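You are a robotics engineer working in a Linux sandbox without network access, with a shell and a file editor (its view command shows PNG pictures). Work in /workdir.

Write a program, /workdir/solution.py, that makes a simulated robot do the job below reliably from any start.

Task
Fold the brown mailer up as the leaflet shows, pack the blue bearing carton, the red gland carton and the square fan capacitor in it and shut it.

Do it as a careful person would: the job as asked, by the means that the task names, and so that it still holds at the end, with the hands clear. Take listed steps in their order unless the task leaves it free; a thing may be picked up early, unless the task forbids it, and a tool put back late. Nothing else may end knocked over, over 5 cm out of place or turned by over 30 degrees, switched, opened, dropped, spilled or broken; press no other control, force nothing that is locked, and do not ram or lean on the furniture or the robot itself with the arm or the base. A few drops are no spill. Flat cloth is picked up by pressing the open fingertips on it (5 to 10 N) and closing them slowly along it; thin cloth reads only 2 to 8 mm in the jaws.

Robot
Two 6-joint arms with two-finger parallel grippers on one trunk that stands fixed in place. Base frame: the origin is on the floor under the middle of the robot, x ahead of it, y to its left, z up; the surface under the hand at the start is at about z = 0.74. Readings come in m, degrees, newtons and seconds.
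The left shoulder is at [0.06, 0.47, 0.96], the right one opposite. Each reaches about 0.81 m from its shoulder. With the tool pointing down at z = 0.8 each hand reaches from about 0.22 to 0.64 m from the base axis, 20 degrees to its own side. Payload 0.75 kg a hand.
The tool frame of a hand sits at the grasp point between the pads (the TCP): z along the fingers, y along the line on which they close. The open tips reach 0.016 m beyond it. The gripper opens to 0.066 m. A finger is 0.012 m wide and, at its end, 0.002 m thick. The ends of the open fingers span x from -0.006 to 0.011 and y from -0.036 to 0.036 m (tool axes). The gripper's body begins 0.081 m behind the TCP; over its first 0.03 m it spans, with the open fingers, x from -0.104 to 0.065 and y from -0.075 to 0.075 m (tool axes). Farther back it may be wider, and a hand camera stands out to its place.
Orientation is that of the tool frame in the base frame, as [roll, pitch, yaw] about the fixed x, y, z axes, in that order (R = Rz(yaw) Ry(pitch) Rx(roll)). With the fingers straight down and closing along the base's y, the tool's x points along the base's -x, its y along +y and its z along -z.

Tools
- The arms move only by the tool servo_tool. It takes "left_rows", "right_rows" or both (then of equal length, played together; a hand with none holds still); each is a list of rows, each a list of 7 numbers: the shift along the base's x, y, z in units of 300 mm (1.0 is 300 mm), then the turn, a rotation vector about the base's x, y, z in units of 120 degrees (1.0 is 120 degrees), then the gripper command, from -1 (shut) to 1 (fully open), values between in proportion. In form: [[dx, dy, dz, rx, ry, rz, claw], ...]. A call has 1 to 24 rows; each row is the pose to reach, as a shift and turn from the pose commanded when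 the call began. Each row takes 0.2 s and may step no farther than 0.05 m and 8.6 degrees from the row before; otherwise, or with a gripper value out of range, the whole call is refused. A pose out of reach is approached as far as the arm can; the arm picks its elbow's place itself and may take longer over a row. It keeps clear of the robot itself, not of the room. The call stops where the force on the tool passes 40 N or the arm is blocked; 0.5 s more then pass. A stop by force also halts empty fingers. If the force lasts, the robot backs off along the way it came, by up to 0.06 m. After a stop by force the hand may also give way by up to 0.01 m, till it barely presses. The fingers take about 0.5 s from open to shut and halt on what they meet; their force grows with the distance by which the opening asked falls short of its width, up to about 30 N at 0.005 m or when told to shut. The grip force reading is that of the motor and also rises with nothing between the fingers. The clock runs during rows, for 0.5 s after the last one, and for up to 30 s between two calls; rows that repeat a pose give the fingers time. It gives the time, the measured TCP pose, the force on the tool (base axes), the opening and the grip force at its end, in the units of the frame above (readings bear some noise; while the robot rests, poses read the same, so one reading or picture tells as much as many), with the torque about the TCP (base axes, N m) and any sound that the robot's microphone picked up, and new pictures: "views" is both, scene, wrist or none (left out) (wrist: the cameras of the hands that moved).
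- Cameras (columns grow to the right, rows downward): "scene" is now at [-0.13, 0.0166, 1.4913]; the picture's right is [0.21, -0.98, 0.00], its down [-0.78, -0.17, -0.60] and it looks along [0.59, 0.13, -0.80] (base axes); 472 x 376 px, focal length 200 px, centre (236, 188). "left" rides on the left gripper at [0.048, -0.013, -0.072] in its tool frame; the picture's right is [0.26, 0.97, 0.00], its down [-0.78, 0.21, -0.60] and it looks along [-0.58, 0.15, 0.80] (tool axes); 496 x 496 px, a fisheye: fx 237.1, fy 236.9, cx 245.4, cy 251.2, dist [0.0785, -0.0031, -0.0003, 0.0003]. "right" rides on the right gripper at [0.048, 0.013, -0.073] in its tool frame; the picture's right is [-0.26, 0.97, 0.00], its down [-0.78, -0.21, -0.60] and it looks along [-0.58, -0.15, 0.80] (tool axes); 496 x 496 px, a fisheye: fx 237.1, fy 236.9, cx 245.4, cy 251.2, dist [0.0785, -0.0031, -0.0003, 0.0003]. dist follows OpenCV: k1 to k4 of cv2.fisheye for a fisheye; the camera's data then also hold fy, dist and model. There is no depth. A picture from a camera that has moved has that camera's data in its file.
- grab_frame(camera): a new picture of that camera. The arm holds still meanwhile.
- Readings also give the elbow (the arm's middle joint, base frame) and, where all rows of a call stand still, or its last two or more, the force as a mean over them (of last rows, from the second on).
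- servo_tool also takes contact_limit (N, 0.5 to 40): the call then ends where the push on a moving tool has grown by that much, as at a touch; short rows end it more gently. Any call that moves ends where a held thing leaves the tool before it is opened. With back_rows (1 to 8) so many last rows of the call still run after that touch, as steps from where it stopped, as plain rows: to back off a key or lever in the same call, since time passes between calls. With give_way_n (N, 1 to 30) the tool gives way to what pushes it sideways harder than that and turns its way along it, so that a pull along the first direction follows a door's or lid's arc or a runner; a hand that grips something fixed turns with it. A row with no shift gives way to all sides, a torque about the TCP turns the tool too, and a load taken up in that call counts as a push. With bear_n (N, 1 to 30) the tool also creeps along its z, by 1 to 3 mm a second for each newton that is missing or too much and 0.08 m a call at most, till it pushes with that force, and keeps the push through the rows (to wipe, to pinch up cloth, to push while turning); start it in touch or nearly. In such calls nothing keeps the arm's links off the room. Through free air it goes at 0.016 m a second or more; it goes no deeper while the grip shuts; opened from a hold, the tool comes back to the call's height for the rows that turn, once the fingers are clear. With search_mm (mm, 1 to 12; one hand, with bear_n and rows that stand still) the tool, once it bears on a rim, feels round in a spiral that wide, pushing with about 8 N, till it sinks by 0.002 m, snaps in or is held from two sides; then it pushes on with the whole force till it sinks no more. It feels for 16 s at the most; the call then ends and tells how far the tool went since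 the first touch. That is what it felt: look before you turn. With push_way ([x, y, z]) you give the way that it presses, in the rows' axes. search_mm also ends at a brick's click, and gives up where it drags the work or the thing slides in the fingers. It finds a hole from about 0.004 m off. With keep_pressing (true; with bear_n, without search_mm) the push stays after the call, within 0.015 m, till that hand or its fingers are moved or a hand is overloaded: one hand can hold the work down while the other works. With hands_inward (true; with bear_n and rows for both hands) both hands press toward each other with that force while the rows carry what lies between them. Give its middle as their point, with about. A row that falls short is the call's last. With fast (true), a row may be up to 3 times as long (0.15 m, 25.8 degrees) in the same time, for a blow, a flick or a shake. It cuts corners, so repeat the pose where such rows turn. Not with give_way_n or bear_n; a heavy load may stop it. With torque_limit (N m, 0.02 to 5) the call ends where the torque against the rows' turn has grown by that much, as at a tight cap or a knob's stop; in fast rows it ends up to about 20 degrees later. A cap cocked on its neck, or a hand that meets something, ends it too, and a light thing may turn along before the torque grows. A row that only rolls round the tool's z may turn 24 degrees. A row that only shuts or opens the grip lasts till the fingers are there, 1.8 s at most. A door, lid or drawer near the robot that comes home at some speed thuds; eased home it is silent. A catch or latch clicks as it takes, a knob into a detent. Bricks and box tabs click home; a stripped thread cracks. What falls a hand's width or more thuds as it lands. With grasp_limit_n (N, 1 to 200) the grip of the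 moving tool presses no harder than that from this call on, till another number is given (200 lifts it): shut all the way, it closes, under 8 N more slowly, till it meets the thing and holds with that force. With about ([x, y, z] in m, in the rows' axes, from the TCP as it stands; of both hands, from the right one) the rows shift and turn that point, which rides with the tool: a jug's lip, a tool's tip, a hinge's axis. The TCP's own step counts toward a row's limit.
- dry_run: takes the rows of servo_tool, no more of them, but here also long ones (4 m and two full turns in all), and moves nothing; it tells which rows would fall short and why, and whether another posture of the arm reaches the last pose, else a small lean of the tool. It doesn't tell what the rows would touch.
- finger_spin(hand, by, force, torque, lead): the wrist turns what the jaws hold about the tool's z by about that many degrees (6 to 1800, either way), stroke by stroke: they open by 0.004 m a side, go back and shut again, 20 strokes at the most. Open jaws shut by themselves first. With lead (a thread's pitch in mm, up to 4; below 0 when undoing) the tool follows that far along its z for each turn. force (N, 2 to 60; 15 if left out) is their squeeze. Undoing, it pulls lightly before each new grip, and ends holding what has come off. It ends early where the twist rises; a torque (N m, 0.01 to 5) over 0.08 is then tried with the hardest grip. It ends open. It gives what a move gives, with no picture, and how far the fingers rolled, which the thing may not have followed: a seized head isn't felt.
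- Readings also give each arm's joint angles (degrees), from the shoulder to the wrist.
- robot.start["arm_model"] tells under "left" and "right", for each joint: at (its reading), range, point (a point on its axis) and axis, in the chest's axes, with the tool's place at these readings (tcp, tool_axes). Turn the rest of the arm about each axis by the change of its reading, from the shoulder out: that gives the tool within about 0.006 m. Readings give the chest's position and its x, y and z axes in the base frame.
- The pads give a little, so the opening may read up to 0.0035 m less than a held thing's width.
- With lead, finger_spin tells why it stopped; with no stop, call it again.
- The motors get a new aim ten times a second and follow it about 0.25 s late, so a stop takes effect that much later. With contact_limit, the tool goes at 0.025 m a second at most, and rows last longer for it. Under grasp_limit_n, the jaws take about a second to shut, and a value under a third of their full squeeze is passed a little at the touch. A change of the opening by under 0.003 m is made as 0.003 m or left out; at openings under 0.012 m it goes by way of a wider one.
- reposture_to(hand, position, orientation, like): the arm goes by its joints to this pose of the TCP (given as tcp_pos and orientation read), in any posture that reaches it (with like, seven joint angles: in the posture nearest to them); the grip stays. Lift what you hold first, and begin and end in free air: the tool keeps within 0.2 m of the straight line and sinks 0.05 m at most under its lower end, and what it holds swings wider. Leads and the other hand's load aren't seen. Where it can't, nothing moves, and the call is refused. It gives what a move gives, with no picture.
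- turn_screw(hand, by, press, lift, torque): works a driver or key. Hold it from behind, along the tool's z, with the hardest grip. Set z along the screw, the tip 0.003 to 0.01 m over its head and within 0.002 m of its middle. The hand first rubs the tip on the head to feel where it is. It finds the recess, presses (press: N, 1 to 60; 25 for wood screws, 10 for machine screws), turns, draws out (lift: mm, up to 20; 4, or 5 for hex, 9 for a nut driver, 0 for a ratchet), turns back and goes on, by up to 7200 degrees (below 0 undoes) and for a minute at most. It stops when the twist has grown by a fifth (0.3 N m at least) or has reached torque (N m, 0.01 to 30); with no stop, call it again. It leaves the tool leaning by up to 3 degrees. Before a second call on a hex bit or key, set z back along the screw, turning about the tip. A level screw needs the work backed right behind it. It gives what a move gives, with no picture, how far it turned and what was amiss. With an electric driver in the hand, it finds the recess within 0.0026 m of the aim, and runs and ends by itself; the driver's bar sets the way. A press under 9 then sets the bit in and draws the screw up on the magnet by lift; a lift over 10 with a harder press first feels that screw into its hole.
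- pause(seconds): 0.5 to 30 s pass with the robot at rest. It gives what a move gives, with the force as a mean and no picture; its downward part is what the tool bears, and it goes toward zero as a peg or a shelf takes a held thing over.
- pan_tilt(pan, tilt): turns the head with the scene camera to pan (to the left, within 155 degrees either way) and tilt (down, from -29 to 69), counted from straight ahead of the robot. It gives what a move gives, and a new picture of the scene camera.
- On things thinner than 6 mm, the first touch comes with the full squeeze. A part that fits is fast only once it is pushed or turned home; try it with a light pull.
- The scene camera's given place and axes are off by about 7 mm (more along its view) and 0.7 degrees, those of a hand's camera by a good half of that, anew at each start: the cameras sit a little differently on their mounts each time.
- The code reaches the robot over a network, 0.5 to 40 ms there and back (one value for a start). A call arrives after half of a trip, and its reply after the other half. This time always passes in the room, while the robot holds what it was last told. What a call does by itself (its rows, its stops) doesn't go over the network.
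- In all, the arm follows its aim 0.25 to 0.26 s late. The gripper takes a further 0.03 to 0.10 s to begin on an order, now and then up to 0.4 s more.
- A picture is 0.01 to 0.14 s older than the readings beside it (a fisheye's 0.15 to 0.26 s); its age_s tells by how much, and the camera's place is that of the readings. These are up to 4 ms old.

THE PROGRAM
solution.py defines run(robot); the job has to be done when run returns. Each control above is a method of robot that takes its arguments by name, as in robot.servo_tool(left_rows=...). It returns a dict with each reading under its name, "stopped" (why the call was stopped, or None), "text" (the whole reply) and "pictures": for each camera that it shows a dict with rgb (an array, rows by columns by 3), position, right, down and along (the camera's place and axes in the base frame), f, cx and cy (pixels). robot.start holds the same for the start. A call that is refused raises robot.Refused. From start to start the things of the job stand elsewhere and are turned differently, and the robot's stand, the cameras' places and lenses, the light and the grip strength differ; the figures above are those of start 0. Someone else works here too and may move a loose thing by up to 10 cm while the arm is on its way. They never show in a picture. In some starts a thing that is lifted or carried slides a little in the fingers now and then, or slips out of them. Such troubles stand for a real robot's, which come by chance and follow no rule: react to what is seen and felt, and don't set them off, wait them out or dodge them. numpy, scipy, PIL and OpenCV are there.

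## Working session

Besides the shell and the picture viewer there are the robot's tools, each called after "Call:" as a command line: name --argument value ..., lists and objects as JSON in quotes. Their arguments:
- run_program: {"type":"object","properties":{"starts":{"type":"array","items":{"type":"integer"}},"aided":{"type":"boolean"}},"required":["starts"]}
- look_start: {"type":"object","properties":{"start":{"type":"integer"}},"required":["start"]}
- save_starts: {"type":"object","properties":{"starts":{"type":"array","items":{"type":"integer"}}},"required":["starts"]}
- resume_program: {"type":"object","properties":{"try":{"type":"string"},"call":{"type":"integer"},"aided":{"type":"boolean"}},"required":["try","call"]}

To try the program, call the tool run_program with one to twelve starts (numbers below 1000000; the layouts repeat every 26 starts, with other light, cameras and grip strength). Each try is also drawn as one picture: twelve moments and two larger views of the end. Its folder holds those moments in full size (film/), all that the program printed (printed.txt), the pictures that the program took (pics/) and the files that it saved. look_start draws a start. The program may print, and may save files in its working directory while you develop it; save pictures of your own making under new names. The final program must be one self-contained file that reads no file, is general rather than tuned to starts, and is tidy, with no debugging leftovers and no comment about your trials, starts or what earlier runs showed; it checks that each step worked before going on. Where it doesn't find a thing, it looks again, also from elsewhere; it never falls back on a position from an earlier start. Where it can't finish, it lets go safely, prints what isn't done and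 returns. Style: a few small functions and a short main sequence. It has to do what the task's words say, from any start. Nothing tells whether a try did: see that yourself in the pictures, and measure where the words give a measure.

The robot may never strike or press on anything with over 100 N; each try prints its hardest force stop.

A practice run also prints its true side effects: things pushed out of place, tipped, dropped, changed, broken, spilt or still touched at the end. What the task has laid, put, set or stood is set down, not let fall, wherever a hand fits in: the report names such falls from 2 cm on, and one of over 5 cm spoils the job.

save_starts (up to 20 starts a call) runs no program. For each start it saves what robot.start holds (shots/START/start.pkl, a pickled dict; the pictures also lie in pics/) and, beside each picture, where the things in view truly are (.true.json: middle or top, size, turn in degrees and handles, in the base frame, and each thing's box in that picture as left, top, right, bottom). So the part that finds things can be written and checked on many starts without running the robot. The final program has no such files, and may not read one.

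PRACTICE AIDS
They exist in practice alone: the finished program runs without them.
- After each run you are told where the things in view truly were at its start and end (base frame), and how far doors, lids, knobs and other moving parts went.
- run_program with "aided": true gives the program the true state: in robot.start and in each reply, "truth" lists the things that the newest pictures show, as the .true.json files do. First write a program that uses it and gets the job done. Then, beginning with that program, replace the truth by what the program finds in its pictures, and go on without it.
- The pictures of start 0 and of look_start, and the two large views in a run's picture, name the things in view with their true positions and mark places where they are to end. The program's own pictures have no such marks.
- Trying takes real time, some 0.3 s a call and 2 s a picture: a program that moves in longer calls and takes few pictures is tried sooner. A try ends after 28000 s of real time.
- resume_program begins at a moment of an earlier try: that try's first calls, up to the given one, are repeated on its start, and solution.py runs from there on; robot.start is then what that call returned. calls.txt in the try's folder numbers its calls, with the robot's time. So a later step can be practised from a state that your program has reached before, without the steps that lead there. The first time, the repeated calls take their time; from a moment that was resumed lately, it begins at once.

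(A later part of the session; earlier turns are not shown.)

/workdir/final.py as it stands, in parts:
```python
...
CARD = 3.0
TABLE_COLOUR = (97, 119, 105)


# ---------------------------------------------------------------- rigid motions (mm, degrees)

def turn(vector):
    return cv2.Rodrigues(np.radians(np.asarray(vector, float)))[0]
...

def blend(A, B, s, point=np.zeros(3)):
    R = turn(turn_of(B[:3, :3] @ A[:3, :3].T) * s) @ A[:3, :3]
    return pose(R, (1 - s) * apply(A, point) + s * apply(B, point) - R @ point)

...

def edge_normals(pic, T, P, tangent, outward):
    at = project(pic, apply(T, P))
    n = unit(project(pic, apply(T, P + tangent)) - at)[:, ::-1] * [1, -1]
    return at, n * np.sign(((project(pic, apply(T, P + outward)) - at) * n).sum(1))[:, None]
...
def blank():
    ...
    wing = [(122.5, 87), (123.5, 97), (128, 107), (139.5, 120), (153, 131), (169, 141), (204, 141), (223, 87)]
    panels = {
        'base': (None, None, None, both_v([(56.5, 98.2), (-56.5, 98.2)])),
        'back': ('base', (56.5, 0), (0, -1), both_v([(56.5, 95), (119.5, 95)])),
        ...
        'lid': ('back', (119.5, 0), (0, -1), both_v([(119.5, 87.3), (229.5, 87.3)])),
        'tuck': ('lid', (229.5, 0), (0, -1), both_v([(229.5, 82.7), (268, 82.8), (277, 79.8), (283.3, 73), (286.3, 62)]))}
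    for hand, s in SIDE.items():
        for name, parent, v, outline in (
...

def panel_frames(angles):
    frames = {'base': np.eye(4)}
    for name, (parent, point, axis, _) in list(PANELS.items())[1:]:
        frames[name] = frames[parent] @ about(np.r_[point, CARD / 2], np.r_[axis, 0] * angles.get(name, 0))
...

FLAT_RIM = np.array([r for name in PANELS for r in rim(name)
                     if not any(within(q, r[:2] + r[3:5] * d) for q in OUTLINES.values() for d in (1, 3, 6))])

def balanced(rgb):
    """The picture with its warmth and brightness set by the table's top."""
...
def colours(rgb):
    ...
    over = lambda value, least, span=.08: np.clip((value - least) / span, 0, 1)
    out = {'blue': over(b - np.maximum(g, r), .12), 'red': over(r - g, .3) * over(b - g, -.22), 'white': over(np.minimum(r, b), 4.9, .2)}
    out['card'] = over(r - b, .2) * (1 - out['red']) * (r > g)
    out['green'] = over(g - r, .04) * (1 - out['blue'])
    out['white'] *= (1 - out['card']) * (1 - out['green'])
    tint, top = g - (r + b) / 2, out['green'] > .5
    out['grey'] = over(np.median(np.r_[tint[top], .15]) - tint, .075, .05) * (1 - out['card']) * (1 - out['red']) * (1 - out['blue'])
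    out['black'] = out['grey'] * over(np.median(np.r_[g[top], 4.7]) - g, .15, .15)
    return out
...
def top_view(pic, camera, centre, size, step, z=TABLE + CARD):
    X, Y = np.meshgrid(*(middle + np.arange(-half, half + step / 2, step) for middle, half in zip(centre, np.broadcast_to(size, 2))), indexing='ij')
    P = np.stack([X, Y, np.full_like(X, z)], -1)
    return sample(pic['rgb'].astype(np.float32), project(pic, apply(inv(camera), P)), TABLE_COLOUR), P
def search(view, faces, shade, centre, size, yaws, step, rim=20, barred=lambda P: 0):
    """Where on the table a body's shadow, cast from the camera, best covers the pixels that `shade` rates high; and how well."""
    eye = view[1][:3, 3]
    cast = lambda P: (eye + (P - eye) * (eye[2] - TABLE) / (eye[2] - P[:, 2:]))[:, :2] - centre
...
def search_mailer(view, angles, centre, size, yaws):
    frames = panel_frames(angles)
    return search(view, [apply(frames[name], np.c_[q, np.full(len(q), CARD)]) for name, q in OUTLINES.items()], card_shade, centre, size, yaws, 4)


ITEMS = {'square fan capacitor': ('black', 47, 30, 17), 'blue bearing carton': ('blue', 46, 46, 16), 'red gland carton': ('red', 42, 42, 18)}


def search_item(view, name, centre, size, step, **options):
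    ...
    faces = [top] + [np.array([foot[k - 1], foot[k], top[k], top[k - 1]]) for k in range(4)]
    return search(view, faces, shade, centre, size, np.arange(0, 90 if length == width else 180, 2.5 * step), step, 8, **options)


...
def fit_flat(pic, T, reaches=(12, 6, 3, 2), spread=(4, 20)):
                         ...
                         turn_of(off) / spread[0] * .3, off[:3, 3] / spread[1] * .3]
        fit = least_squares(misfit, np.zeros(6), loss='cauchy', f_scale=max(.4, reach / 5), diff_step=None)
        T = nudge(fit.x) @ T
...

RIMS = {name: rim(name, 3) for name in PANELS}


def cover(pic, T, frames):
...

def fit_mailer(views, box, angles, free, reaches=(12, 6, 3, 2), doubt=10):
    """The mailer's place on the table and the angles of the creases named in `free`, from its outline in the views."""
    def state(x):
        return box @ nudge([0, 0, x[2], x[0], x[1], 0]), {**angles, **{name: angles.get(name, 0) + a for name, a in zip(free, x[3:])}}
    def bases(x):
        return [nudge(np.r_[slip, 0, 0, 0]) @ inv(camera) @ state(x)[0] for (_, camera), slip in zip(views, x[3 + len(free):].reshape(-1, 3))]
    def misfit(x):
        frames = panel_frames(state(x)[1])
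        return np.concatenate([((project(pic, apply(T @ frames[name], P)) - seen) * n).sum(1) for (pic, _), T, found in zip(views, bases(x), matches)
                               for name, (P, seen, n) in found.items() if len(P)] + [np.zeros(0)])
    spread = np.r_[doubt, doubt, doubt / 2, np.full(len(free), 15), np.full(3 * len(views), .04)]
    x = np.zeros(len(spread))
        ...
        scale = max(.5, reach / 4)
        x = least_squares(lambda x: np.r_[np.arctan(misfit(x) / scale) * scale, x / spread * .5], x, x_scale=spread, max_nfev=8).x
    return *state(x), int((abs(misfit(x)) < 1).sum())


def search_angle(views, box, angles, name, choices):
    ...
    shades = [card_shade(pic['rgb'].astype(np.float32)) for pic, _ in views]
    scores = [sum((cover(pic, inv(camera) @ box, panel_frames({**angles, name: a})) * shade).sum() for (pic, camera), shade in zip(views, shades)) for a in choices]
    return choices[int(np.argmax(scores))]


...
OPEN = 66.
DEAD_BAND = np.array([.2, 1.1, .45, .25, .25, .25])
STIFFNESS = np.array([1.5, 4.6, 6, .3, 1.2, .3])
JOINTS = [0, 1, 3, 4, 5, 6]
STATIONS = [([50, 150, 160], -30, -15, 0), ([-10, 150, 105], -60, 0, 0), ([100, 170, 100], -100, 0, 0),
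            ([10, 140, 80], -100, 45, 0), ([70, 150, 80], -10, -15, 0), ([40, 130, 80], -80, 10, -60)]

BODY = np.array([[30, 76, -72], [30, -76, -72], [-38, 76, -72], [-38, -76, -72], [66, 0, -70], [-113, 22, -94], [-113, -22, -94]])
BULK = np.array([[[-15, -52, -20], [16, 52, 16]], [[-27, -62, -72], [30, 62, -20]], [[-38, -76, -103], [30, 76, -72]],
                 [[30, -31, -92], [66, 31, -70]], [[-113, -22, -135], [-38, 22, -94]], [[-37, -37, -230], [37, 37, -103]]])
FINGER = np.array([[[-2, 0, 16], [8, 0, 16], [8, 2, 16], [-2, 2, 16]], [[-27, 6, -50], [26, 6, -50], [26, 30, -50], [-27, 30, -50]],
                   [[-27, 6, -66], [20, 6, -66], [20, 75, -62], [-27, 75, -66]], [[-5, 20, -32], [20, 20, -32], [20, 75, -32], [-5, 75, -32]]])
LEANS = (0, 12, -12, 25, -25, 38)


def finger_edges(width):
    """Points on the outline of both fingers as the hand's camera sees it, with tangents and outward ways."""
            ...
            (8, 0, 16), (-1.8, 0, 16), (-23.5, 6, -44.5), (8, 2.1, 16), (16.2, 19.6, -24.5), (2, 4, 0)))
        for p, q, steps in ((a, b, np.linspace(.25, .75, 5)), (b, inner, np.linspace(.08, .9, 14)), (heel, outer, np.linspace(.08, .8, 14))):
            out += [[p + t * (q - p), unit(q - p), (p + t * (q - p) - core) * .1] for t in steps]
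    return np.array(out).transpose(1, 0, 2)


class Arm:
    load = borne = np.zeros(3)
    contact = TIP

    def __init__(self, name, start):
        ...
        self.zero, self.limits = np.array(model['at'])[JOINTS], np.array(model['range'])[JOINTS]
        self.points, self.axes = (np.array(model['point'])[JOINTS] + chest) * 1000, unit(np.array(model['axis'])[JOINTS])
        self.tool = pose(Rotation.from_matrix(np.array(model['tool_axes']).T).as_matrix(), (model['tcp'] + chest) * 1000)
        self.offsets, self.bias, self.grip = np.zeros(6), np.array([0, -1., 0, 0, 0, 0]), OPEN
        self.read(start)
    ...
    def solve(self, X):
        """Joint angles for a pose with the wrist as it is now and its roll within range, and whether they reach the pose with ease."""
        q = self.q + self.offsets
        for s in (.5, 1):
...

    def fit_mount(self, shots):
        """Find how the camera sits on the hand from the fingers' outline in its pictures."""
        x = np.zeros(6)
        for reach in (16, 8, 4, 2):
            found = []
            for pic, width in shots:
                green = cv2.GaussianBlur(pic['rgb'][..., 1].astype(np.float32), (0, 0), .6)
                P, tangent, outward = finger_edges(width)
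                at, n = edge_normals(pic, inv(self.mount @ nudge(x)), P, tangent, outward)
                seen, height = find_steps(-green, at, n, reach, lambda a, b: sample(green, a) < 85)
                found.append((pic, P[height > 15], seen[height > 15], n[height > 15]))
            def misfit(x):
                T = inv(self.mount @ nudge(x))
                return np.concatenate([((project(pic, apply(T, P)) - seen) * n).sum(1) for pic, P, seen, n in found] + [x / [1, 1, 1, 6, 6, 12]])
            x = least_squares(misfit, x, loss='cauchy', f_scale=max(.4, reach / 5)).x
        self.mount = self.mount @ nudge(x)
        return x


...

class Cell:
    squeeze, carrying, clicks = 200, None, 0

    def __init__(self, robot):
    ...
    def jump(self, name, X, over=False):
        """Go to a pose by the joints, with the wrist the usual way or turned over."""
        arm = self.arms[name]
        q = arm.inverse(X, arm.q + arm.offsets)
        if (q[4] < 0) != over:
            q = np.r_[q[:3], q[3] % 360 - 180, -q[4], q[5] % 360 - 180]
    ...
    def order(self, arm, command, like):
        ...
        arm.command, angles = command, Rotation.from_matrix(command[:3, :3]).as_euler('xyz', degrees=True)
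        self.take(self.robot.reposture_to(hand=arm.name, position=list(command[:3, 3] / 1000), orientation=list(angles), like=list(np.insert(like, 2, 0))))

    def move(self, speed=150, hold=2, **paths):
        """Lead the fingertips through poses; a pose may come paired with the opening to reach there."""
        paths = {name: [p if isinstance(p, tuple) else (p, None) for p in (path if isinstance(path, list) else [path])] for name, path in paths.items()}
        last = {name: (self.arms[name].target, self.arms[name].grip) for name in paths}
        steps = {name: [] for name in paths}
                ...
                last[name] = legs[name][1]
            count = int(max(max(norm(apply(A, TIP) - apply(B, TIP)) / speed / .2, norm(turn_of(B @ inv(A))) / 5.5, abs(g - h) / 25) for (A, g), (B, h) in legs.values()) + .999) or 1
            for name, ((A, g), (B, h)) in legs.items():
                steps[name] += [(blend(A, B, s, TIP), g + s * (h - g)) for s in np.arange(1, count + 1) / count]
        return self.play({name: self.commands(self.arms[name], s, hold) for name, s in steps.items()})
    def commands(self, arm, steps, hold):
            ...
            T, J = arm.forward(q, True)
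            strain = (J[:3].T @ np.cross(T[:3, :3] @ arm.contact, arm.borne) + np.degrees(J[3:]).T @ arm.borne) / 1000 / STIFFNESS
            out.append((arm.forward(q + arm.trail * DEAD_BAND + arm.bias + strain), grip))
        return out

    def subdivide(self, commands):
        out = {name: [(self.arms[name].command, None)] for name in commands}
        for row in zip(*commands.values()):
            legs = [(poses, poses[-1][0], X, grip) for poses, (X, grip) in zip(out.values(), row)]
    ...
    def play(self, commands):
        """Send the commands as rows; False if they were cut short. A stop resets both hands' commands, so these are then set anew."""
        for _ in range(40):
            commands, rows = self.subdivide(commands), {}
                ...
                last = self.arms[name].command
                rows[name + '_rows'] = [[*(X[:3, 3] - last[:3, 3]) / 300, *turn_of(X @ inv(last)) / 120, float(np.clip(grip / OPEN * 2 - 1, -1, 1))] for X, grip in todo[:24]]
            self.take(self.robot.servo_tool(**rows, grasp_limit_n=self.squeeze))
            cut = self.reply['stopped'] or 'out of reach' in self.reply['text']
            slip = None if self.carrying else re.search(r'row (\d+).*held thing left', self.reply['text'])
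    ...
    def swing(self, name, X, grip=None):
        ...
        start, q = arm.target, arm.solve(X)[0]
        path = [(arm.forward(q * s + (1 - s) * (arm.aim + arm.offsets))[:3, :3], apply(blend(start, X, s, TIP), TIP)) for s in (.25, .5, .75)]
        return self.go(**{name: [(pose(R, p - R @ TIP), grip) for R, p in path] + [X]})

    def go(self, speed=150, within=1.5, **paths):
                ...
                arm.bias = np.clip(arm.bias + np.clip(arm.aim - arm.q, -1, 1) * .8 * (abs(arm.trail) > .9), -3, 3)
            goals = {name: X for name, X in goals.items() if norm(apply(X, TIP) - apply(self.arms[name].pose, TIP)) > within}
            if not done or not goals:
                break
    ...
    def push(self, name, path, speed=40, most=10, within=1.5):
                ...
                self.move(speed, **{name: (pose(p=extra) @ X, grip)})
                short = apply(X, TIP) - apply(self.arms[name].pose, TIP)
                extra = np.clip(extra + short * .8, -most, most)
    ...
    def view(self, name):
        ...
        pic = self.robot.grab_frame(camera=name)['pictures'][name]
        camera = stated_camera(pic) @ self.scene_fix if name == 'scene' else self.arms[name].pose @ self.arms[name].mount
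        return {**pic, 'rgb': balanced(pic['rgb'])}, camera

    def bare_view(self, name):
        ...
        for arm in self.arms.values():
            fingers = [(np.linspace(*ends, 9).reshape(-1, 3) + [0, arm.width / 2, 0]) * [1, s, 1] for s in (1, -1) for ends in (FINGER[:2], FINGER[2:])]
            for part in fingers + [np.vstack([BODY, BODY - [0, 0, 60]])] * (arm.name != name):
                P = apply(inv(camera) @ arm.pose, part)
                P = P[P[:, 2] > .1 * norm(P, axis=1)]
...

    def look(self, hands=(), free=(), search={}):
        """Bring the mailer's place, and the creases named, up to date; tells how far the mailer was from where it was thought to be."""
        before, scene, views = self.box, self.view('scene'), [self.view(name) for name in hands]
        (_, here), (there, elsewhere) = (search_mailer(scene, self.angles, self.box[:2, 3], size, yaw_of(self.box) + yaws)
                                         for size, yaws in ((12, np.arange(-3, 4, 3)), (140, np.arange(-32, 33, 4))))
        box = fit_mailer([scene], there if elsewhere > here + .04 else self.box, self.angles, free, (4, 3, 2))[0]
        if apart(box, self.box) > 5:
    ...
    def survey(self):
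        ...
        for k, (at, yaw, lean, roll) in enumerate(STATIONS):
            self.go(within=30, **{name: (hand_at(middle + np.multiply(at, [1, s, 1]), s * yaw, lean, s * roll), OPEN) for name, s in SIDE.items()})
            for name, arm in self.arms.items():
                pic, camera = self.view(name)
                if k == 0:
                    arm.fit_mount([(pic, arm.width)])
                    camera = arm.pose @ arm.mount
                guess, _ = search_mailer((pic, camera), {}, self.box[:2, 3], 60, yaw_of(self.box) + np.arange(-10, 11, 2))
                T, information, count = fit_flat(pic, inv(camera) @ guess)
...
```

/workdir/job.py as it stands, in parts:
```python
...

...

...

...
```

```bash
cd /workdir && cp lib.py lib_063.py && cp job.py job_063.py && cat > tidy1.py <<'E'
import sys
def edit(path, pairs):
    s=open(path).read()
    for a,b in pairs:
        assert s.count(a)==1,(s.count(a),a)
        s=s.replace(a,b)
    open(path,'w').write(s)
edit('lib.py',[
("""        'tuck': ('lid', (229.5, 0), (0, -1), both_v([(229.5, 82.7), (268, 82.8), (277, 79.8), (283.3, 73), (286.3, 62)]))}
""","""        'tuck': ('lid', (229.5, 0), (0, -1), both_v(tuck))}
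"""),
("""    panels = {
""","""    tuck = [(229.5, 82.7), (268, 82.8), (277, 79.8), (283.3, 73), (286.3, 62)]
    panels = {
"""),
("""    out = {'blue': over(b - np.maximum(g, r), .12), 'red': over(r - g, .3) * over(b - g, -.22), 'white': over(np.minimum(r, b), 4.9, .2)}
""","""    out = {'blue': over(b - np.maximum(g, r), .12), 'red': over(r - g, .3) * over(b - g, -.22),
           'white': over(np.minimum(r, b), 4.9, .2)}
"""),
("""    out['grey'] = over(np.median(np.r_[tint[top], .15]) - tint, .075, .05) * (1 - out['card']) * (1 - out['red']) * (1 - out['blue'])
""","""    plain = (1 - out['card']) * (1 - out['red']) * (1 - out['blue'])
    out['grey'] = over(np.median(np.r_[tint[top], .15]) - tint, .075, .05) * plain
"""),
("""    X, Y = np.meshgrid(*(middle + np.arange(-half, half + step / 2, step) for middle, half in zip(centre, np.broadcast_to(size, 2))), indexing='ij')
""","""    \"\"\"A picture laid out on a level plane, with the place of each of its pixels.\"\"\"
    axes = (middle + np.arange(-half, half + step / 2, step) for middle, half in zip(centre, np.broadcast_to(size, 2)))
    X, Y = np.meshgrid(*axes, indexing='ij')
"""),
("""    \"\"\"Where on the table a body's shadow, cast from the camera, best covers the pixels that `shade` rates high; and how well.\"\"\"
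""","""    \"\"\"Where on the table a body, seen from the camera, best covers the pixels that `shade` rates high; and how well.\"\"\"
"""),
("""    return search(view, [apply(frames[name], np.c_[q, np.full(len(q), CARD)]) for name, q in OUTLINES.items()], card_shade, centre, size, yaws, 4)
""","""    faces = [apply(frames[name], np.c_[q, np.full(len(q), CARD)]) for name, q in OUTLINES.items()]
    return search(view, faces, card_shade, centre, size, yaws, 4)
"""),
("""ITEMS = {'square fan capacitor': ('black', 47, 30, 17), 'blue bearing carton': ('blue', 46, 46, 16), 'red gland carton': ('red', 42, 42, 18)}

""",""),
("""TABLE_COLOUR = (97, 119, 105)
""","""TABLE_COLOUR = (97, 119, 105)
# Colour, length, width and height of what is packed.
ITEMS = {'square fan capacitor': ('black', 47, 30, 17),
         'blue bearing carton': ('blue', 46, 46, 16),
         'red gland carton': ('red', 42, 42, 18)}
"""),
("""    return search(view, faces, shade, centre, size, np.arange(0, 90 if length == width else 180, 2.5 * step), step, 8, **options)
""","""    yaws = np.arange(0, 90 if length == width else 180, 2.5 * step)
    return search(view, faces, shade, centre, size, yaws, step, 8, **options)
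"""),
("""        return box @ nudge([0, 0, x[2], x[0], x[1], 0]), {**angles, **{name: angles.get(name, 0) + a for name, a in zip(free, x[3:])}}
    def bases(x):
        return [nudge(np.r_[slip, 0, 0, 0]) @ inv(camera) @ state(x)[0] for (_, camera), slip in zip(views, x[3 + len(free):].reshape(-1, 3))]
    def misfit(x):
        frames = panel_frames(state(x)[1])
        return np.concatenate([((project(pic, apply(T @ frames[name], P)) - seen) * n).sum(1) for (pic, _), T, found in zip(views, bases(x), matches)
""","""        changed = {name: angles.get(name, 0) + a for name, a in zip(free, x[3:])}
        return box @ nudge([0, 0, x[2], x[0], x[1], 0]), {**angles, **changed}
    def bases(x):
        slips = x[3 + len(free):].reshape(-1, 3)
        return [nudge(np.r_[slip, 0, 0, 0]) @ inv(camera) @ state(x)[0] for (_, camera), slip in zip(views, slips)]
    def misfit(x):
        frames = panel_frames(state(x)[1])
        return np.concatenate([((project(pic, apply(T @ frames[name], P)) - seen) * n).sum(1)
                               for (pic, _), T, found in zip(views, bases(x), matches)
"""),
("""        x = least_squares(lambda x: np.r_[np.arctan(misfit(x) / scale) * scale, x / spread * .5], x, x_scale=spread, max_nfev=8).x
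""","""        cost = lambda x: np.r_[np.arctan(misfit(x) / scale) * scale, x / spread * .5]
        x = least_squares(cost, x, x_scale=spread, max_nfev=8).x
"""),
("""    scores = [sum((cover(pic, inv(camera) @ box, panel_frames({**angles, name: a})) * shade).sum() for (pic, camera), shade in zip(views, shades)) for a in choices]
""","""    scores = [sum((cover(pic, inv(camera) @ box, panel_frames({**angles, name: a})) * shade).sum()
                  for (pic, camera), shade in zip(views, shades)) for a in choices]
"""),
("""BODY = np.array([[30, 76, -72], [30, -76, -72], [-38, 76, -72], [-38, -76, -72], [66, 0, -70], [-113, 22, -94], [-113, -22, -94]])
""","""# The hand in its own axes: corners of its body, boxes round its parts, and sections of a finger and its drive.
BODY = np.array([[30, 76, -72], [30, -76, -72], [-38, 76, -72], [-38, -76, -72], [66, 0, -70],
                 [-113, 22, -94], [-113, -22, -94]])
"""),
("""[[-27, -62, -72], [30, 62, -20]], [[-38, -76, -103], [30, 76, -72]],
                 [[30, -31, -92], [66, 31, -70]], [[-113, -22, -135], [-38, 22, -94]], [[-37, -37, -230], [37, 37, -103]]])
FINGER = np.array([[[-2, 0, 16], [8, 0, 16], [8, 2, 16], [-2, 2, 16]], [[-27, 6, -50], [26, 6, -50], [26, 30, -50], [-27, 30, -50]],
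                   [[-27, 6, -66], [20, 6, -66], [20, 75, -62], [-27, 75, -66]], [[-5, 20, -32], [20, 20, -32], [20, 75, -32], [-5, 75, -32]]])
""","""[[-27, -62, -72], [30, 62, -20]],
                 [[-38, -76, -103], [30, 76, -72]], [[30, -31, -92], [66, 31, -70]],
                 [[-113, -22, -135], [-38, 22, -94]], [[-37, -37, -230], [37, 37, -103]]])
FINGER = np.array([[[-2, 0, 16], [8, 0, 16], [8, 2, 16], [-2, 2, 16]],
                   [[-27, 6, -50], [26, 6, -50], [26, 30, -50], [-27, 30, -50]],
                   [[-27, 6, -66], [20, 6, -66], [20, 75, -62], [-27, 75, -66]],
                   [[-5, 20, -32], [20, 20, -32], [20, 75, -32], [-5, 75, -32]]])
"""),
("""STATIONS = [([50, 150, 160]""","""# Where a hand looks at the flat blank from: place, heading, lean and roll.
STATIONS = [([50, 150, 160]"""),
("""DEAD_BAND = np""","""# For each joint: how far it trails by its friction, and its stiffness in N m a degree.
DEAD_BAND = np"""),
("""        for p, q, steps in ((a, b, np.linspace(.25, .75, 5)), (b, inner, np.linspace(.08, .9, 14)), (heel, outer, np.linspace(.08, .8, 14))):
            out += [[p + t * (q - p), unit(q - p), (p + t * (q - p) - core) * .1] for t in steps]
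""","""        for p, q, span in ((a, b, (.25, .75, 5)), (b, inner, (.08, .9, 14)), (heel, outer, (.08, .8, 14))):
            out += [[p + t * (q - p), unit(q - p), (p + t * (q - p) - core) * .1] for t in np.linspace(*span)]
"""),
("""class Arm:
""","""class Arm:
    \"\"\"An arm's joints and camera, with the zero errors and the sag that have been measured on it.\"\"\"
"""),
("""        self.points, self.axes = (np.array(model['point'])[JOINTS] + chest) * 1000, unit(np.array(model['axis'])[JOINTS])
        self.tool = pose(Rotation.from_matrix(np.array(model['tool_axes']).T).as_matrix(), (model['tcp'] + chest) * 1000)
""","""        self.points = (np.array(model['point'])[JOINTS] + chest) * 1000
        self.axes = unit(np.array(model['axis'])[JOINTS])
        axes = Rotation.from_matrix(np.array(model['tool_axes']).T).as_matrix()
        self.tool = pose(axes, (model['tcp'] + chest) * 1000)
"""),
("""        \"\"\"Joint angles for a pose with the wrist as it is now and its roll within range, and whether they reach the pose with ease.\"\"\"
""","""        \"\"\"Joint angles for a pose, with the wrist the way it is now, and whether they reach it with ease.\"\"\"
"""),
("""                return np.concatenate([((project(pic, apply(T, P)) - seen) * n).sum(1) for pic, P, seen, n in found] + [x / [1, 1, 1, 6, 6, 12]])
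""","""                return np.r_[((project(pic, apply(T, P[ok])) - seen[ok]) * n[ok]).sum(1), x / [1, 1, 1, 6, 6, 12]]
"""),
("""    def fit_mount(self, shots):
        \"\"\"Find how the camera sits on the hand from the fingers' outline in its pictures.\"\"\"
        x = np.zeros(6)
        for reach in (16, 8, 4, 2):
            found = []
            for pic, width in shots:
                green = cv2.GaussianBlur(pic['rgb'][..., 1].astype(np.float32), (0, 0), .6)
                P, tangent, outward = finger_edges(width)
                at, n = edge_normals(pic, inv(self.mount @ nudge(x)), P, tangent, outward)
                seen, height = find_steps(-green, at, n, reach, lambda a, b: sample(green, a) < 85)
                found.append((pic, P[height > 15], seen[height > 15], n[height > 15]))
""","""    def fit_mount(self, pic):
        \"\"\"Find how the camera sits on the hand from the fingers' outline in its picture.\"\"\"
        green = cv2.GaussianBlur(pic['rgb'][..., 1].astype(np.float32), (0, 0), .6)
        x, (P, tangent, outward) = np.zeros(6), finger_edges(self.width)
        for reach in (16, 8, 4, 2):
            at, n = edge_normals(pic, inv(self.mount @ nudge(x)), P, tangent, outward)
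            seen, height = find_steps(-green, at, n, reach, lambda a, b: sample(green, a) < 85)
            ok = height > 15
"""),
("""        self.mount = self.mount @ nudge(x)
        return x
""","""        self.mount = self.mount @ nudge(x)
"""),
("arm.fit_mount([(pic, arm.width)])","arm.fit_mount(pic)"),
("""class Cell:
""","""class Cell:
    \"\"\"The robot, and what is known of the mailer and the items.\"\"\"
"""),
("""        self.take(self.robot.reposture_to(hand=arm.name, position=list(command[:3, 3] / 1000), orientation=list(angles), like=list(np.insert(like, 2, 0))))
""","""        self.take(self.robot.reposture_to(hand=arm.name, position=list(command[:3, 3] / 1000),
                                          orientation=list(angles), like=list(np.insert(like, 2, 0))))
"""),
("""        paths = {name: [p if isinstance(p, tuple) else (p, None) for p in (path if isinstance(path, list) else [path])] for name, path in paths.items()}
""","""        paths = {name: path if isinstance(path, list) else [path] for name, path in paths.items()}
        paths = {name: [p if isinstance(p, tuple) else (p, None) for p in path] for name, path in paths.items()}
"""),
("""            count = int(max(max(norm(apply(A, TIP) - apply(B, TIP)) / speed / .2, norm(turn_of(B @ inv(A))) / 5.5, abs(g - h) / 25) for (A, g), (B, h) in legs.values()) + .999) or 1
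""","""            count = int(max(max(norm(apply(A, TIP) - apply(B, TIP)) / speed / .2, norm(turn_of(B @ inv(A))) / 5.5,
                                abs(g - h) / 25) for (A, g), (B, h) in legs.values()) + .999) or 1
"""),
("""            strain = (J[:3].T @ np.cross(T[:3, :3] @ arm.contact, arm.borne) + np.degrees(J[3:]).T @ arm.borne) / 1000 / STIFFNESS
            out.append((arm.forward(q + arm.trail * DEAD_BAND + arm.bias + strain), grip))
""","""            torques = J[:3].T @ np.cross(T[:3, :3] @ arm.contact, arm.borne) + np.degrees(J[3:]).T @ arm.borne
            out.append((arm.forward(q + arm.trail * DEAD_BAND + arm.bias + torques / 1000 / STIFFNESS), grip))
"""),
("""    def subdivide(self, commands):
""","""    def subdivide(self, commands):
        \"\"\"The same commands with steps short enough for a row.\"\"\"
"""),
("""        \"\"\"Send the commands as rows; False if they were cut short. A stop resets both hands' commands, so these are then set anew.\"\"\"
""","""        \"\"\"Send the commands as rows; False if cut short. A stop resets both hands' commands, so they are set anew.\"\"\"
"""),
("""                rows[name + '_rows'] = [[*(X[:3, 3] - last[:3, 3]) / 300, *turn_of(X @ inv(last)) / 120, float(np.clip(grip / OPEN * 2 - 1, -1, 1))] for X, grip in todo[:24]]
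""","""                rows[name + '_rows'] = [[*(X[:3, 3] - last[:3, 3]) / 300, *turn_of(X @ inv(last)) / 120,
                                         float(np.clip(grip / OPEN * 2 - 1, -1, 1))] for X, grip in todo[:24]]
"""),
("""        path = [(arm.forward(q * s + (1 - s) * (arm.aim + arm.offsets))[:3, :3], apply(blend(start, X, s, TIP), TIP)) for s in (.25, .5, .75)]
""","""        path = [(arm.forward(q * s + (1 - s) * (arm.aim + arm.offsets))[:3, :3], apply(blend(start, X, s, TIP), TIP))
                for s in (.25, .5, .75)]
"""),
("""            goals = {name: X for name, X in goals.items() if norm(apply(X, TIP) - apply(self.arms[name].pose, TIP)) > within}
""","""            goals = {name: X for name, X in goals.items() if norm(self.arms[name].shortfall(X)) > within}
"""),
("short = apply(X, TIP) - apply(self.arms[name].pose, TIP)","short = self.arms[name].shortfall(X)"),
("""    def fit_mount(""","""    def shortfall(self, X):
        return apply(X, TIP) - apply(self.pose, TIP)

    def fit_mount("""),
("""        camera = stated_camera(pic) @ self.scene_fix if name == 'scene' else self.arms[name].pose @ self.arms[name].mount
""","""        arm = self.arms.get(name)
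        camera = arm.pose @ arm.mount if arm else stated_camera(pic) @ self.scene_fix
"""),
("""            fingers = [(np.linspace(*ends, 9).reshape(-1, 3) + [0, arm.width / 2, 0]) * [1, s, 1] for s in (1, -1) for ends in (FINGER[:2], FINGER[2:])]
""","""            fingers = [(np.linspace(*ends, 9).reshape(-1, 3) + [0, arm.width / 2, 0]) * [1, s, 1]
                       for s in (1, -1) for ends in (FINGER[:2], FINGER[2:])]
"""),
("""    def look(self, hands=(), free=(), search={}):
        \"\"\"Bring the mailer's place, and the creases named, up to date; tells how far the mailer was from where it was thought to be.\"\"\"
""","""    def look(self, hands=(), free=(), search={}):
        \"\"\"Bring the mailer's place, and the creases named, up to date; tells by how much its place changed.\"\"\"
"""),
("""        (_, here), (there, elsewhere) = (search_mailer(scene, self.angles, self.box[:2, 3], size, yaw_of(self.box) + yaws)
                                         for size, yaws in ((12, np.arange(-3, 4, 3)), (140, np.arange(-32, 33, 4))))
""","""        around = lambda size, yaws: search_mailer(scene, self.angles, self.box[:2, 3], size, yaw_of(self.box) + yaws)
        (_, here), (there, elsewhere) = around(12, np.arange(-3, 4, 3)), around(140, np.arange(-32, 33, 4))
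"""),
("""            self.go(within=30, **{name: (hand_at(middle + np.multiply(at, [1, s, 1]), s * yaw, lean, s * roll), OPEN) for name, s in SIDE.items()})
""","""            self.go(within=30, **{name: (hand_at(middle + np.multiply(at, [1, s, 1]), s * yaw, lean, s * roll), OPEN)
                                  for name, s in SIDE.items()})
"""),
("""                guess, _ = search_mailer((pic, camera), {}, self.box[:2, 3], 60, yaw_of(self.box) + np.arange(-10, 11, 2))
""","""                yaws = yaw_of(self.box) + np.arange(-10, 11, 2)
                guess, _ = search_mailer((pic, camera), {}, self.box[:2, 3], 60, yaws)
"""),
("""                arm = self.arms[name]
                off = inv(arm.forward(q + (x[:6] if name == 'left' else x[6:12])) @ arm.mount) @ planar(*x[12:]) @ inv(T)
""","""                arm, offsets = self.arms[name], x[:6] if name == 'left' else x[6:12]
                off = inv(arm.forward(q + offsets) @ arm.mount) @ planar(*x[12:]) @ inv(T)
"""),
("""    return *state(x), int((abs(misfit(x)) < 1).sum())
""","""    return state(x)
"""),
("box, angles, self.count = fit_mailer(","box, angles = fit_mailer("),
("def fit_mailer(views, box, angles, free, reaches=(12, 6, 3, 2), doubt=10):","def fit_mailer(views, box, angles, free, reaches=(12, 6, 3, 2)):"),
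("np.r_[doubt, doubt, doubt / 2,","np.r_[10, 10, 5,"),
(", diff_step=None",""),
("def blend(A, B, s, point=np.zeros(3)):\n","def blend(A, B, s, point=np.zeros(3)):\n    \"\"\"The pose a share `s` of the way from A to B, with `point` going straight.\"\"\"\n"),
("def panel_frames(angles):\n","def panel_frames(angles):\n    \"\"\"Where the creases at these angles take each panel of the flat blank.\"\"\"\n"),
("def edge_normals(pic, T, P, tangent, outward):\n","def edge_normals(pic, T, P, tangent, outward):\n    \"\"\"Where points of an edge lie in the picture, and the edge's outward normals there.\"\"\"\n"),
("def balanced(rgb):","# ---------------------------------------------------------------- seeing\n\ndef balanced(rgb):"),
("RIMS = {name: rim(name, 3) for name in PANELS}\n\n",""),
("FLAT_RIM = np.array(","RIMS = {name: rim(name, 3) for name in PANELS}\nFLAT_RIM = np.array("),
])
edit('job.py',[
("""    \"\"\"The tip of the finger that lies lowest when a hand leans in from its side; with a negative width, the other one.\"\"\"
""","""    \"\"\"The fingertip that lies lower when a hand leans in from its side; with a negative width, the other one.\"\"\"
"""),
("""    \"\"\"A hand's pose by the mailer's axes, mirrored for the right hand; at heading 90 it leans in from its own side, at 0 from the front.\"\"\"
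""","""    \"\"\"A pose by the mailer's axes, mirrored for the right hand; heading 90 leans in from its side, 0 from the front.\"\"\"
"""),
("""    for _ in range(4):
        if apart(c.box, goal) < 14:
            return
        points = each(lambda hand: touch_point(c, hand))
        both = lambda box, z: each(lambda hand: hand_at(apply(box, points[hand] + z * UP), -90 * SIDE[hand], 25, -90 * SIDE[hand]))
""","""    for _ in range(8):
        if apart(c.box, goal) < 14:
            return
        points = each(lambda hand: touch_point(c, hand))
        both = lambda box, z: {hand: hand_at(apply(box, points[hand] + z * UP), -90 * s, 25, -90 * s)
                               for hand, s in SIDE.items()}
"""),
("""    \"\"\"Find an item roughly, by the best sighting of the three cameras that lies off the leaflet and off the places found empty.\"\"\"
    barred = lambda P: ((P[..., 0] > c.depth - 10) & (abs(P[..., 1]) < 250)) + sum(norm(P - spot, axis=-1) < 30 for spot in wrong)
""","""    \"\"\"Find an item roughly, by the best sighting of the three cameras off the leaflet and the places found empty.\"\"\"
    def barred(P):
        leaflet = (P[..., 0] > c.depth - 10) & (abs(P[..., 1]) < 250)
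        return leaflet + sum(norm(P - spot, axis=-1) < 30 for spot in wrong)
"""),
("""            crowded += 2 * any(touches_mailer(c, item @ backed(hold, length)) for length in (0, 35)) + 9 * touches_mailer(c, item @ backed(hold, 70))
""","""            crowded += 2 * any(touches_mailer(c, item @ backed(hold, length)) for length in (0, 35))
            crowded += 9 * touches_mailer(c, item @ backed(hold, 70))
"""),
("""    item = c.items[name] = planar(*seen[:2, 3], yaw_of(c.items[name]) + (yaw_of(seen @ inv(c.items[name])) + period / 2) % period - period / 2)
""","""    twist = (yaw_of(seen @ inv(c.items[name])) + period / 2) % period - period / 2
    item = c.items[name] = planar(*seen[:2, 3], yaw_of(c.items[name]) + twist)
"""),
("""    at = lambda z, a=0, width=OPEN: place(c, hand, [u, edge + gap - OPEN, z], 1.8 - a, point=finger(-width) + corner, tilt=tilt)
""","""    def at(z, tipped=0, width=OPEN):
        return place(c, hand, [u, edge + gap - OPEN, z], 1.8 - tipped, point=finger(-width) + corner, tilt=tilt)
"""),
("""    \"\"\"The pose that holds an ear near its crease, from the side, when its wall stands at `angle`; a steep hand bends the ear back.\"\"\"
""","""    \"\"\"The pose that holds an ear near its crease when its wall stands at `angle`; a steep hand bends the ear back.\"\"\"
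"""),
("""    lean = 45 + angle / 45 + 12 * (wall == 'back') * np.sin(np.radians(angle)) - np.interp(angle, [105, 155], [0, steep])
""","""    lean = 45 + angle / 45 + 12 * (wall == 'back') * np.sin(np.radians(angle))
    lean -= np.interp(angle, [105, 155], [0, steep])
"""),
("""    at = lambda hand, r, a, width, z=0: (place(c, hand, side_arc((98.5 - 6 * (r > 30)) * WALLS[wall], 95, r, a) + z * UP, 45 + 10 * (a < 20), point=finger(width)), width)
""","""    \"\"\"Slip one finger of each hand under a loosened ear and follow the ear to its crease.\"\"\"
    def at(hand, radius, angle, width, z=0):
        spot = side_arc((98.5 - 6 * (radius > 30)) * WALLS[wall], 95, radius, angle) + z * UP
        return place(c, hand, spot, 45 + 10 * (angle < 20), point=finger(width)), width
"""),
("""    arc = lambda a, b: each(lambda hand: [ear_grip(c, hand, wall, t, steep) for t in np.linspace(a, b, int(abs(b - a) / 9) + 2)[1:]])
""","""    def arc(a, b):
        angles = np.linspace(a, b, int(abs(b - a) / 9) + 2)[1:]
        return each(lambda hand: [ear_grip(c, hand, wall, angle, steep) for angle in angles])
"""),
("""    for hand in HANDS:
        set_wrist(c, hand, place(c, hand, [60 * WALLS[wall], 230, 130], 50, roll=-90 if wall == 'back' else -175), over)
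""","""    roll = -90 if wall == 'back' else -175
    for hand in HANDS:
        set_wrist(c, hand, place(c, hand, [60 * WALLS[wall], 230, 130], 50, roll=roll), over)
"""),
("""    return c.box @ panel_frames({'back': angle})['back'] @ tool([102, s * 85, CARD / 2], [-np.cos(lean), -s * np.sin(lean), 0], [0, 0, -s])
""","""    grip = tool([102, s * 85, CARD / 2], [-np.cos(lean), -s * np.sin(lean), 0], [0, 0, -s])
    return c.box @ panel_frames({'back': angle})['back'] @ grip
"""),
("def sweep_back_ear(c, hand, most=165):\n","def sweep_back_ear(c, hand, most=165):\n    \"\"\"Push the ear round with the shut fingers, nearly flat to the back wall.\"\"\"\n"),
("norm(apply(arm.pose, TIP) - apply(arm.target, TIP)) < 9","norm(arm.shortfall(arm.target)) < 9"),
("""    \"\"\"The upper fingertip on the inner wall and the lower one on the outer wall, or as near to it as `lean` and `width` allow.\"\"\"
""","""    \"\"\"The upper fingertip on the inner wall; the lower one on the outer wall, unless `lean` and `width` are given.\"\"\"
"""),
("""    at = lambda radius, angle, width=0: (place(c, hand, side_arc(-12, 98.2, radius, angle), np.interp(angle, [15, 50], [45, 50]), point=finger(-width), tilt=6), width)
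""","""    def at(radius, angle, width=0):
        lean = np.interp(angle, [15, 50], [45, 50])
        return place(c, hand, side_arc(-12, 98.2, radius, angle), lean, point=finger(-width), tilt=6), width
"""),
("ROLLING = [","# Stages of rolling a side wall over: its fold, the upper fingertip's reach, and perhaps the hand's lean and opening.\nROLLING = ["),
("""    \"\"\"Rock the pinched side wall, which draws its inner half down; tells whether both tabs clicked into their slots.\"\"\"
""","""    \"\"\"Rock the pinched side wall, which draws its inner half down; tells whether both tabs clicked home.\"\"\"
"""),
("""            return c.angles.update({f'{hand} {name}': 90 for name in ('outer', 'top', 'inner', 'front ear', 'back ear')})
""","""            c.angles.update({f'{hand} {name}': 90 for name in ('outer', 'top', 'inner', 'front ear', 'back ear')})
            return
"""),
("""SPOTS = {'blue bearing carton': (-18, -32, -4), 'red gland carton': (-18, 32, -4), 'square fan capacitor': (28, 0, -25)}
""","""# Where each item is laid in the mailer, and how the hand leans there.
SPOTS = {'blue bearing carton': (-18, -32, -4), 'red gland carton': (-18, 32, -4), 'square fan capacitor': (28, 0, -25)}
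"""),
("""    steps = (lambda: c.swing(hand, at(-40, 270 * s, 30, 0)), c.look, lambda: c.move(**{hand: [at(-35, 200 * s, 80, -4), at(u - 20, v, 80)]}),
             lambda: c.go(60, **{hand: at(u - 4, v, 62)}), lambda: c.go(60, **{hand: at(u, v, 22)}))
""","""    steps = (lambda: c.swing(hand, at(-40, 270 * s, 30, 0)),
             c.look,
             lambda: c.move(**{hand: [at(-35, 200 * s, 80, -4), at(u - 20, v, 80)]}),
             lambda: c.go(60, **{hand: at(u - 4, v, 62)}),
             lambda: c.go(60, **{hand: at(u, v, 22)}))
"""),
("""    \"\"\"Look for an item that slipped from the fingers below where the hand stopped; tells whether it lies in the mailer.\"\"\"
""","""    \"\"\"Look below the hand for an item that slipped from the fingers; tells whether it lies in the mailer.\"\"\"
"""),
("""    return c.box @ panel_frames({**c.angles, 'tuck': bend})['tuck'] @ tool([263, s * 62, CARD / 2], [0, -s, 0], [0, 0, s])
""","""    grip = tool([263, s * 62, CARD / 2], [0, -s, 0], [0, 0, s])
    return c.box @ panel_frames({**c.angles, 'tuck': bend})['tuck'] @ grip
"""),
("""    return c.box @ panel_frames({**c.angles, 'lid': lid, wing: bend})[wing] @ grip @ about(TIP, [s * np.interp(bend, [60, 89, 98], [0, 4, 10]), 0, 0])
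""","""    tipped = about(TIP, [s * np.interp(bend, [60, 89, 98], [0, 4, 10]), 0, 0])
    return c.box @ panel_frames({**c.angles, 'lid': lid, wing: bend})[wing] @ grip @ tipped
"""),
("""        c.go(100, **each(lambda hand: [(backed(wing_grip(c, hand, c.angles['lid'], 0), length), 36) for length in (40, 0)]))
""","""        grips = each(lambda hand: wing_grip(c, hand, c.angles['lid'], 0))
        c.go(100, **{hand: [(backed(X, 40), 36), X] for hand, X in grips.items()})
"""),
("""    c.move(60, **each(lambda hand: [wing_grip(c, hand, lid, bend) for lid, bend in ((10, 98), (20, 98), (30, 98), (40, 96), (50, 93))]))
""","""    stages = (10, 98), (20, 98), (30, 98), (40, 96), (50, 93)
    c.move(60, **each(lambda hand: [wing_grip(c, hand, lid, bend) for lid, bend in stages]))
"""),
("""    rear, front = (on_panel(c, hand, name, 229.5 + r, -20, lid=lid, tuck=bend) for name, r in (('lid', -back), ('tuck', 35)))
""","""    rear = on_panel(c, hand, 'lid', 229.5 - back, -20, lid=lid)
    front = on_panel(c, hand, 'tuck', 229.5 + 35, -20, lid=lid, tuck=bend)
"""),
("""    c.push(hand, [astride(c, hand, *a) for a in ((48, 75, 30), (49, 95, 35), (50, 116, 42), (56, 116, 44), (62, 116, 45), (68, 116, 45))])
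""","""    def on_lid(lid, lean):
        return place(c, hand, on_panel(c, hand, 'lid', 188, -20, lid=lid), lean, 0, 90, finger(62), 20), 62
    stages = (48, 75, 30), (49, 95, 35), (50, 116, 42), (56, 116, 44), (62, 116, 45), (68, 116, 45)
    c.push(hand, [astride(c, hand, *stage) for stage in stages])
"""),
("""    on_lid = lambda lid, lean: (place(c, hand, on_panel(c, hand, 'lid', 188, -20, lid=lid), lean, 0, 90, finger(62), 20), 62)
""",""),
])
E
python3 tidy1.py && python3 build.py && awk 'length>120 {print FILENAME":"FNR": "length": "$0}' final.py
```

```text
1539 lines
```

```bash
cd /workdir && grep -h "^pinch [0-9]" runs/05[2-9]*/log.txt runs/06*/log.txt | tr ' ' '\n' | grep -v pinch | sort -n | uniq -c | head -12 | tr '\n' ';'; echo; grep -h "^seat" runs/06[23]*/log.txt | cut -c1-200 | sed 's/box=([^)]*)//; s/[LR]\(front\|back\)E=[0-9.]* *//g' | cut -c1-140 | head -24
```

```text
      3 0.0;      6 1.7;     46 1.8;     76 1.9;     63 2.0;      7 2.1;     11 2.2;      3 2.3;      4 2.5;      4 2.6;      8 2.7;      1 2.8;
seat L [-15.1  85.   66.6] 0.0 R [-15.1 -85.2  66.1] 0.0  Rtop=81.4 Ltop=89.4 Rinner=97.9 Linner=89.9 Router=89.6 Louter=89.5 Lba
seat L [-13.8  80.7  65.2] 0.0 R [-14.5 -82.   64.7] 0.0  Ltop=90.4 Rtop=83.6 Rinner=95.7 Linner=89.0 Louter=89.5 Router=89.5 
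seat L [-15.6  86.7  66.7] 0.0 R [-14.7 -86.5  67.5] 0.0  Ltop=81.9 Rtop=89.1 Linner=97.4 Rinner=90.3 Router=89.4 Louter=89.5 
seat L [-14.4  82.2  64.8] 0.0 R [-13.3 -80.9  65.5] 0.0  Rtop=90.4 Ltop=85.2 Linner=94.2 Rinner=89.0 Router=89.5 Louter=89.5 
seat L [-16.3  87.2  65.4] 0.0 R [-13.7 -87.8  67.9] 0.0  Rtop=94.7 Ltop=94.9 Louter=89.5 Linner=85.2 Router=89.6 Rinner=85.7 Lba
seat L [-14.2  82.   63.9] 0.0 R [-12.1 -82.7  65. ] 0.0  Rtop=94.9 Ltop=94.9 Router=89.6 Rinner=85.3 Linner=85.2 Louter=89.6 
seat L [-14.4  86.   66.8] 0.0 R [-15.6 -86.3  66. ] 0.0  Ltop=84.7 Rtop=86.1 Linner=94.6 Rinner=93.2 Louter=89.5 Router=89.5 R
seat L [-13.6  81.7  65. ] 0.0 R [-16.2 -82.6  64.9] 0.0  Ltop=86.3 Rtop=87.7 Linner=93.1 Rinner=91.7 Louter=89.5 Router=89.5 
seat L [-14.3  86.9  68.3] 0.0 R [-15.  -86.7  66.1] 0.0  Rtop=85.5 Ltop=81.5 Rinner=93.8 Router=89.5 Linner=97.8 Louter=89.6 
seat L [-14.6  81.6  65.4] 0.0 R [-14.  -84.3  64.7] 0.0  Rtop=88.0 Ltop=88.0 Rinner=91.4 Linner=91.4 Router=89.5 Louter=89.5 
seat L [-15.4  87.4  66.1] 0.0 R [-16.9 -87.   66.4] 0.0  Rtop=89.7 Ltop=94.2 Louter=89.6 Rinner=89.7 Router=89.5 Linner=86.2 Rba
seat L [-14.2  83.3  64.5] 0.0 R [-15.1 -81.7  64.2] 0.0  Rtop=90.7 Ltop=94.7 Rinner=88.6 Router=89.5 Linner=85.7 Louter=89.6 
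seat L [-13.8  87.7  67.2] 0.0 R [-13.4 -85.4  66.5] 0.0  Rtop=83.9 Ltop=84.0 Rinner=95.5 Router=89.5 Linner=95.4 Louter=89.5 
seat L [-14.1  82.7  65.6] 0.0 R [-15.3 -82.8  65. ] 0.0  Rtop=86.1 Ltop=84.9 Rinner=93.3 Linner=94.5 Router=89.5 Louter=89.5 
seat L [-13.6  87.3  66.5] 0.0 R [-15.9 -86.1  67.2] 0.0  Ltop=90.4 Rtop=83.9 Louter=89.5 Linner=89.0 Rinner=95.4 Router=89.5 R
seat L [-15.3  81.8  64.3] 0.0 R [-16.3 -83.2  65.8] 0.0  Ltop=92.9 Rtop=86.6 Linner=86.4 Louter=89.5 Rinner=92.7 Router=89.5 
seat L [-15.2  85.5  65.3] 0.0 R [-13.3 -87.   67.9] 0.0  Ltop=91.2 Rtop=93.5 Linner=88.1 Louter=89.5 Router=89.6 Rinner=86.5 R
seat L [-12.9  82.   64.7] 0.0 R [-16.  -81.4  64.8] 0.0  Ltop=91.4 Rtop=94.4 Linner=87.9 Louter=89.5 Rinner=84.9 Router=89.5 
seat L [-14.6  86.9  66.6] 0.0 R [-15.5 -86.9  66.7] 0.0  Ltop=89.3 Rtop=85.6 Linner=90.0 Louter=89.5 Rinner=93.7 Router=89.5 Rbac
seat L [-15.4  82.   64.7] 0.0 R [-14.1 -80.2  64.4] 0.0  Rtop=89.1 Ltop=89.9 Rinner=90.2 Linner=89.4 Router=89.5 Louter=89.5 
seat L [-12.6  85.8  67. ] 0.0 R [-15.  -85.4  65.9] 0.0  Ltop=89.7 Rtop=89.5 Rinner=89.8 Router=89.5 Linner=89.7 Louter=89.5 
seat L [-13.8  81.3  65.5] 0.0 R [-14.1 -82.   64.4] 0.0  Rtop=91.9 Ltop=90.4 Rinner=87.4 Linner=88.9 Router=89.5 Louter=89.5 
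seat L [-14.9  84.1  66. ] 0.0 R [-13.2 -85.2  66.7] 0.0  Rtop=81.0 Ltop=94.9 Rinner=98.2 Louter=89.6 Linner=85.5 Router=89.6 
seat L [-15.6  81.8  64.8] 0.0 R [-16.4 -82.3  65.2] 0.0  Rtop=84.4 Ltop=94.8 Rinner=94.9 Linner=85.3 Louter=89.7 Router=89.5 
```

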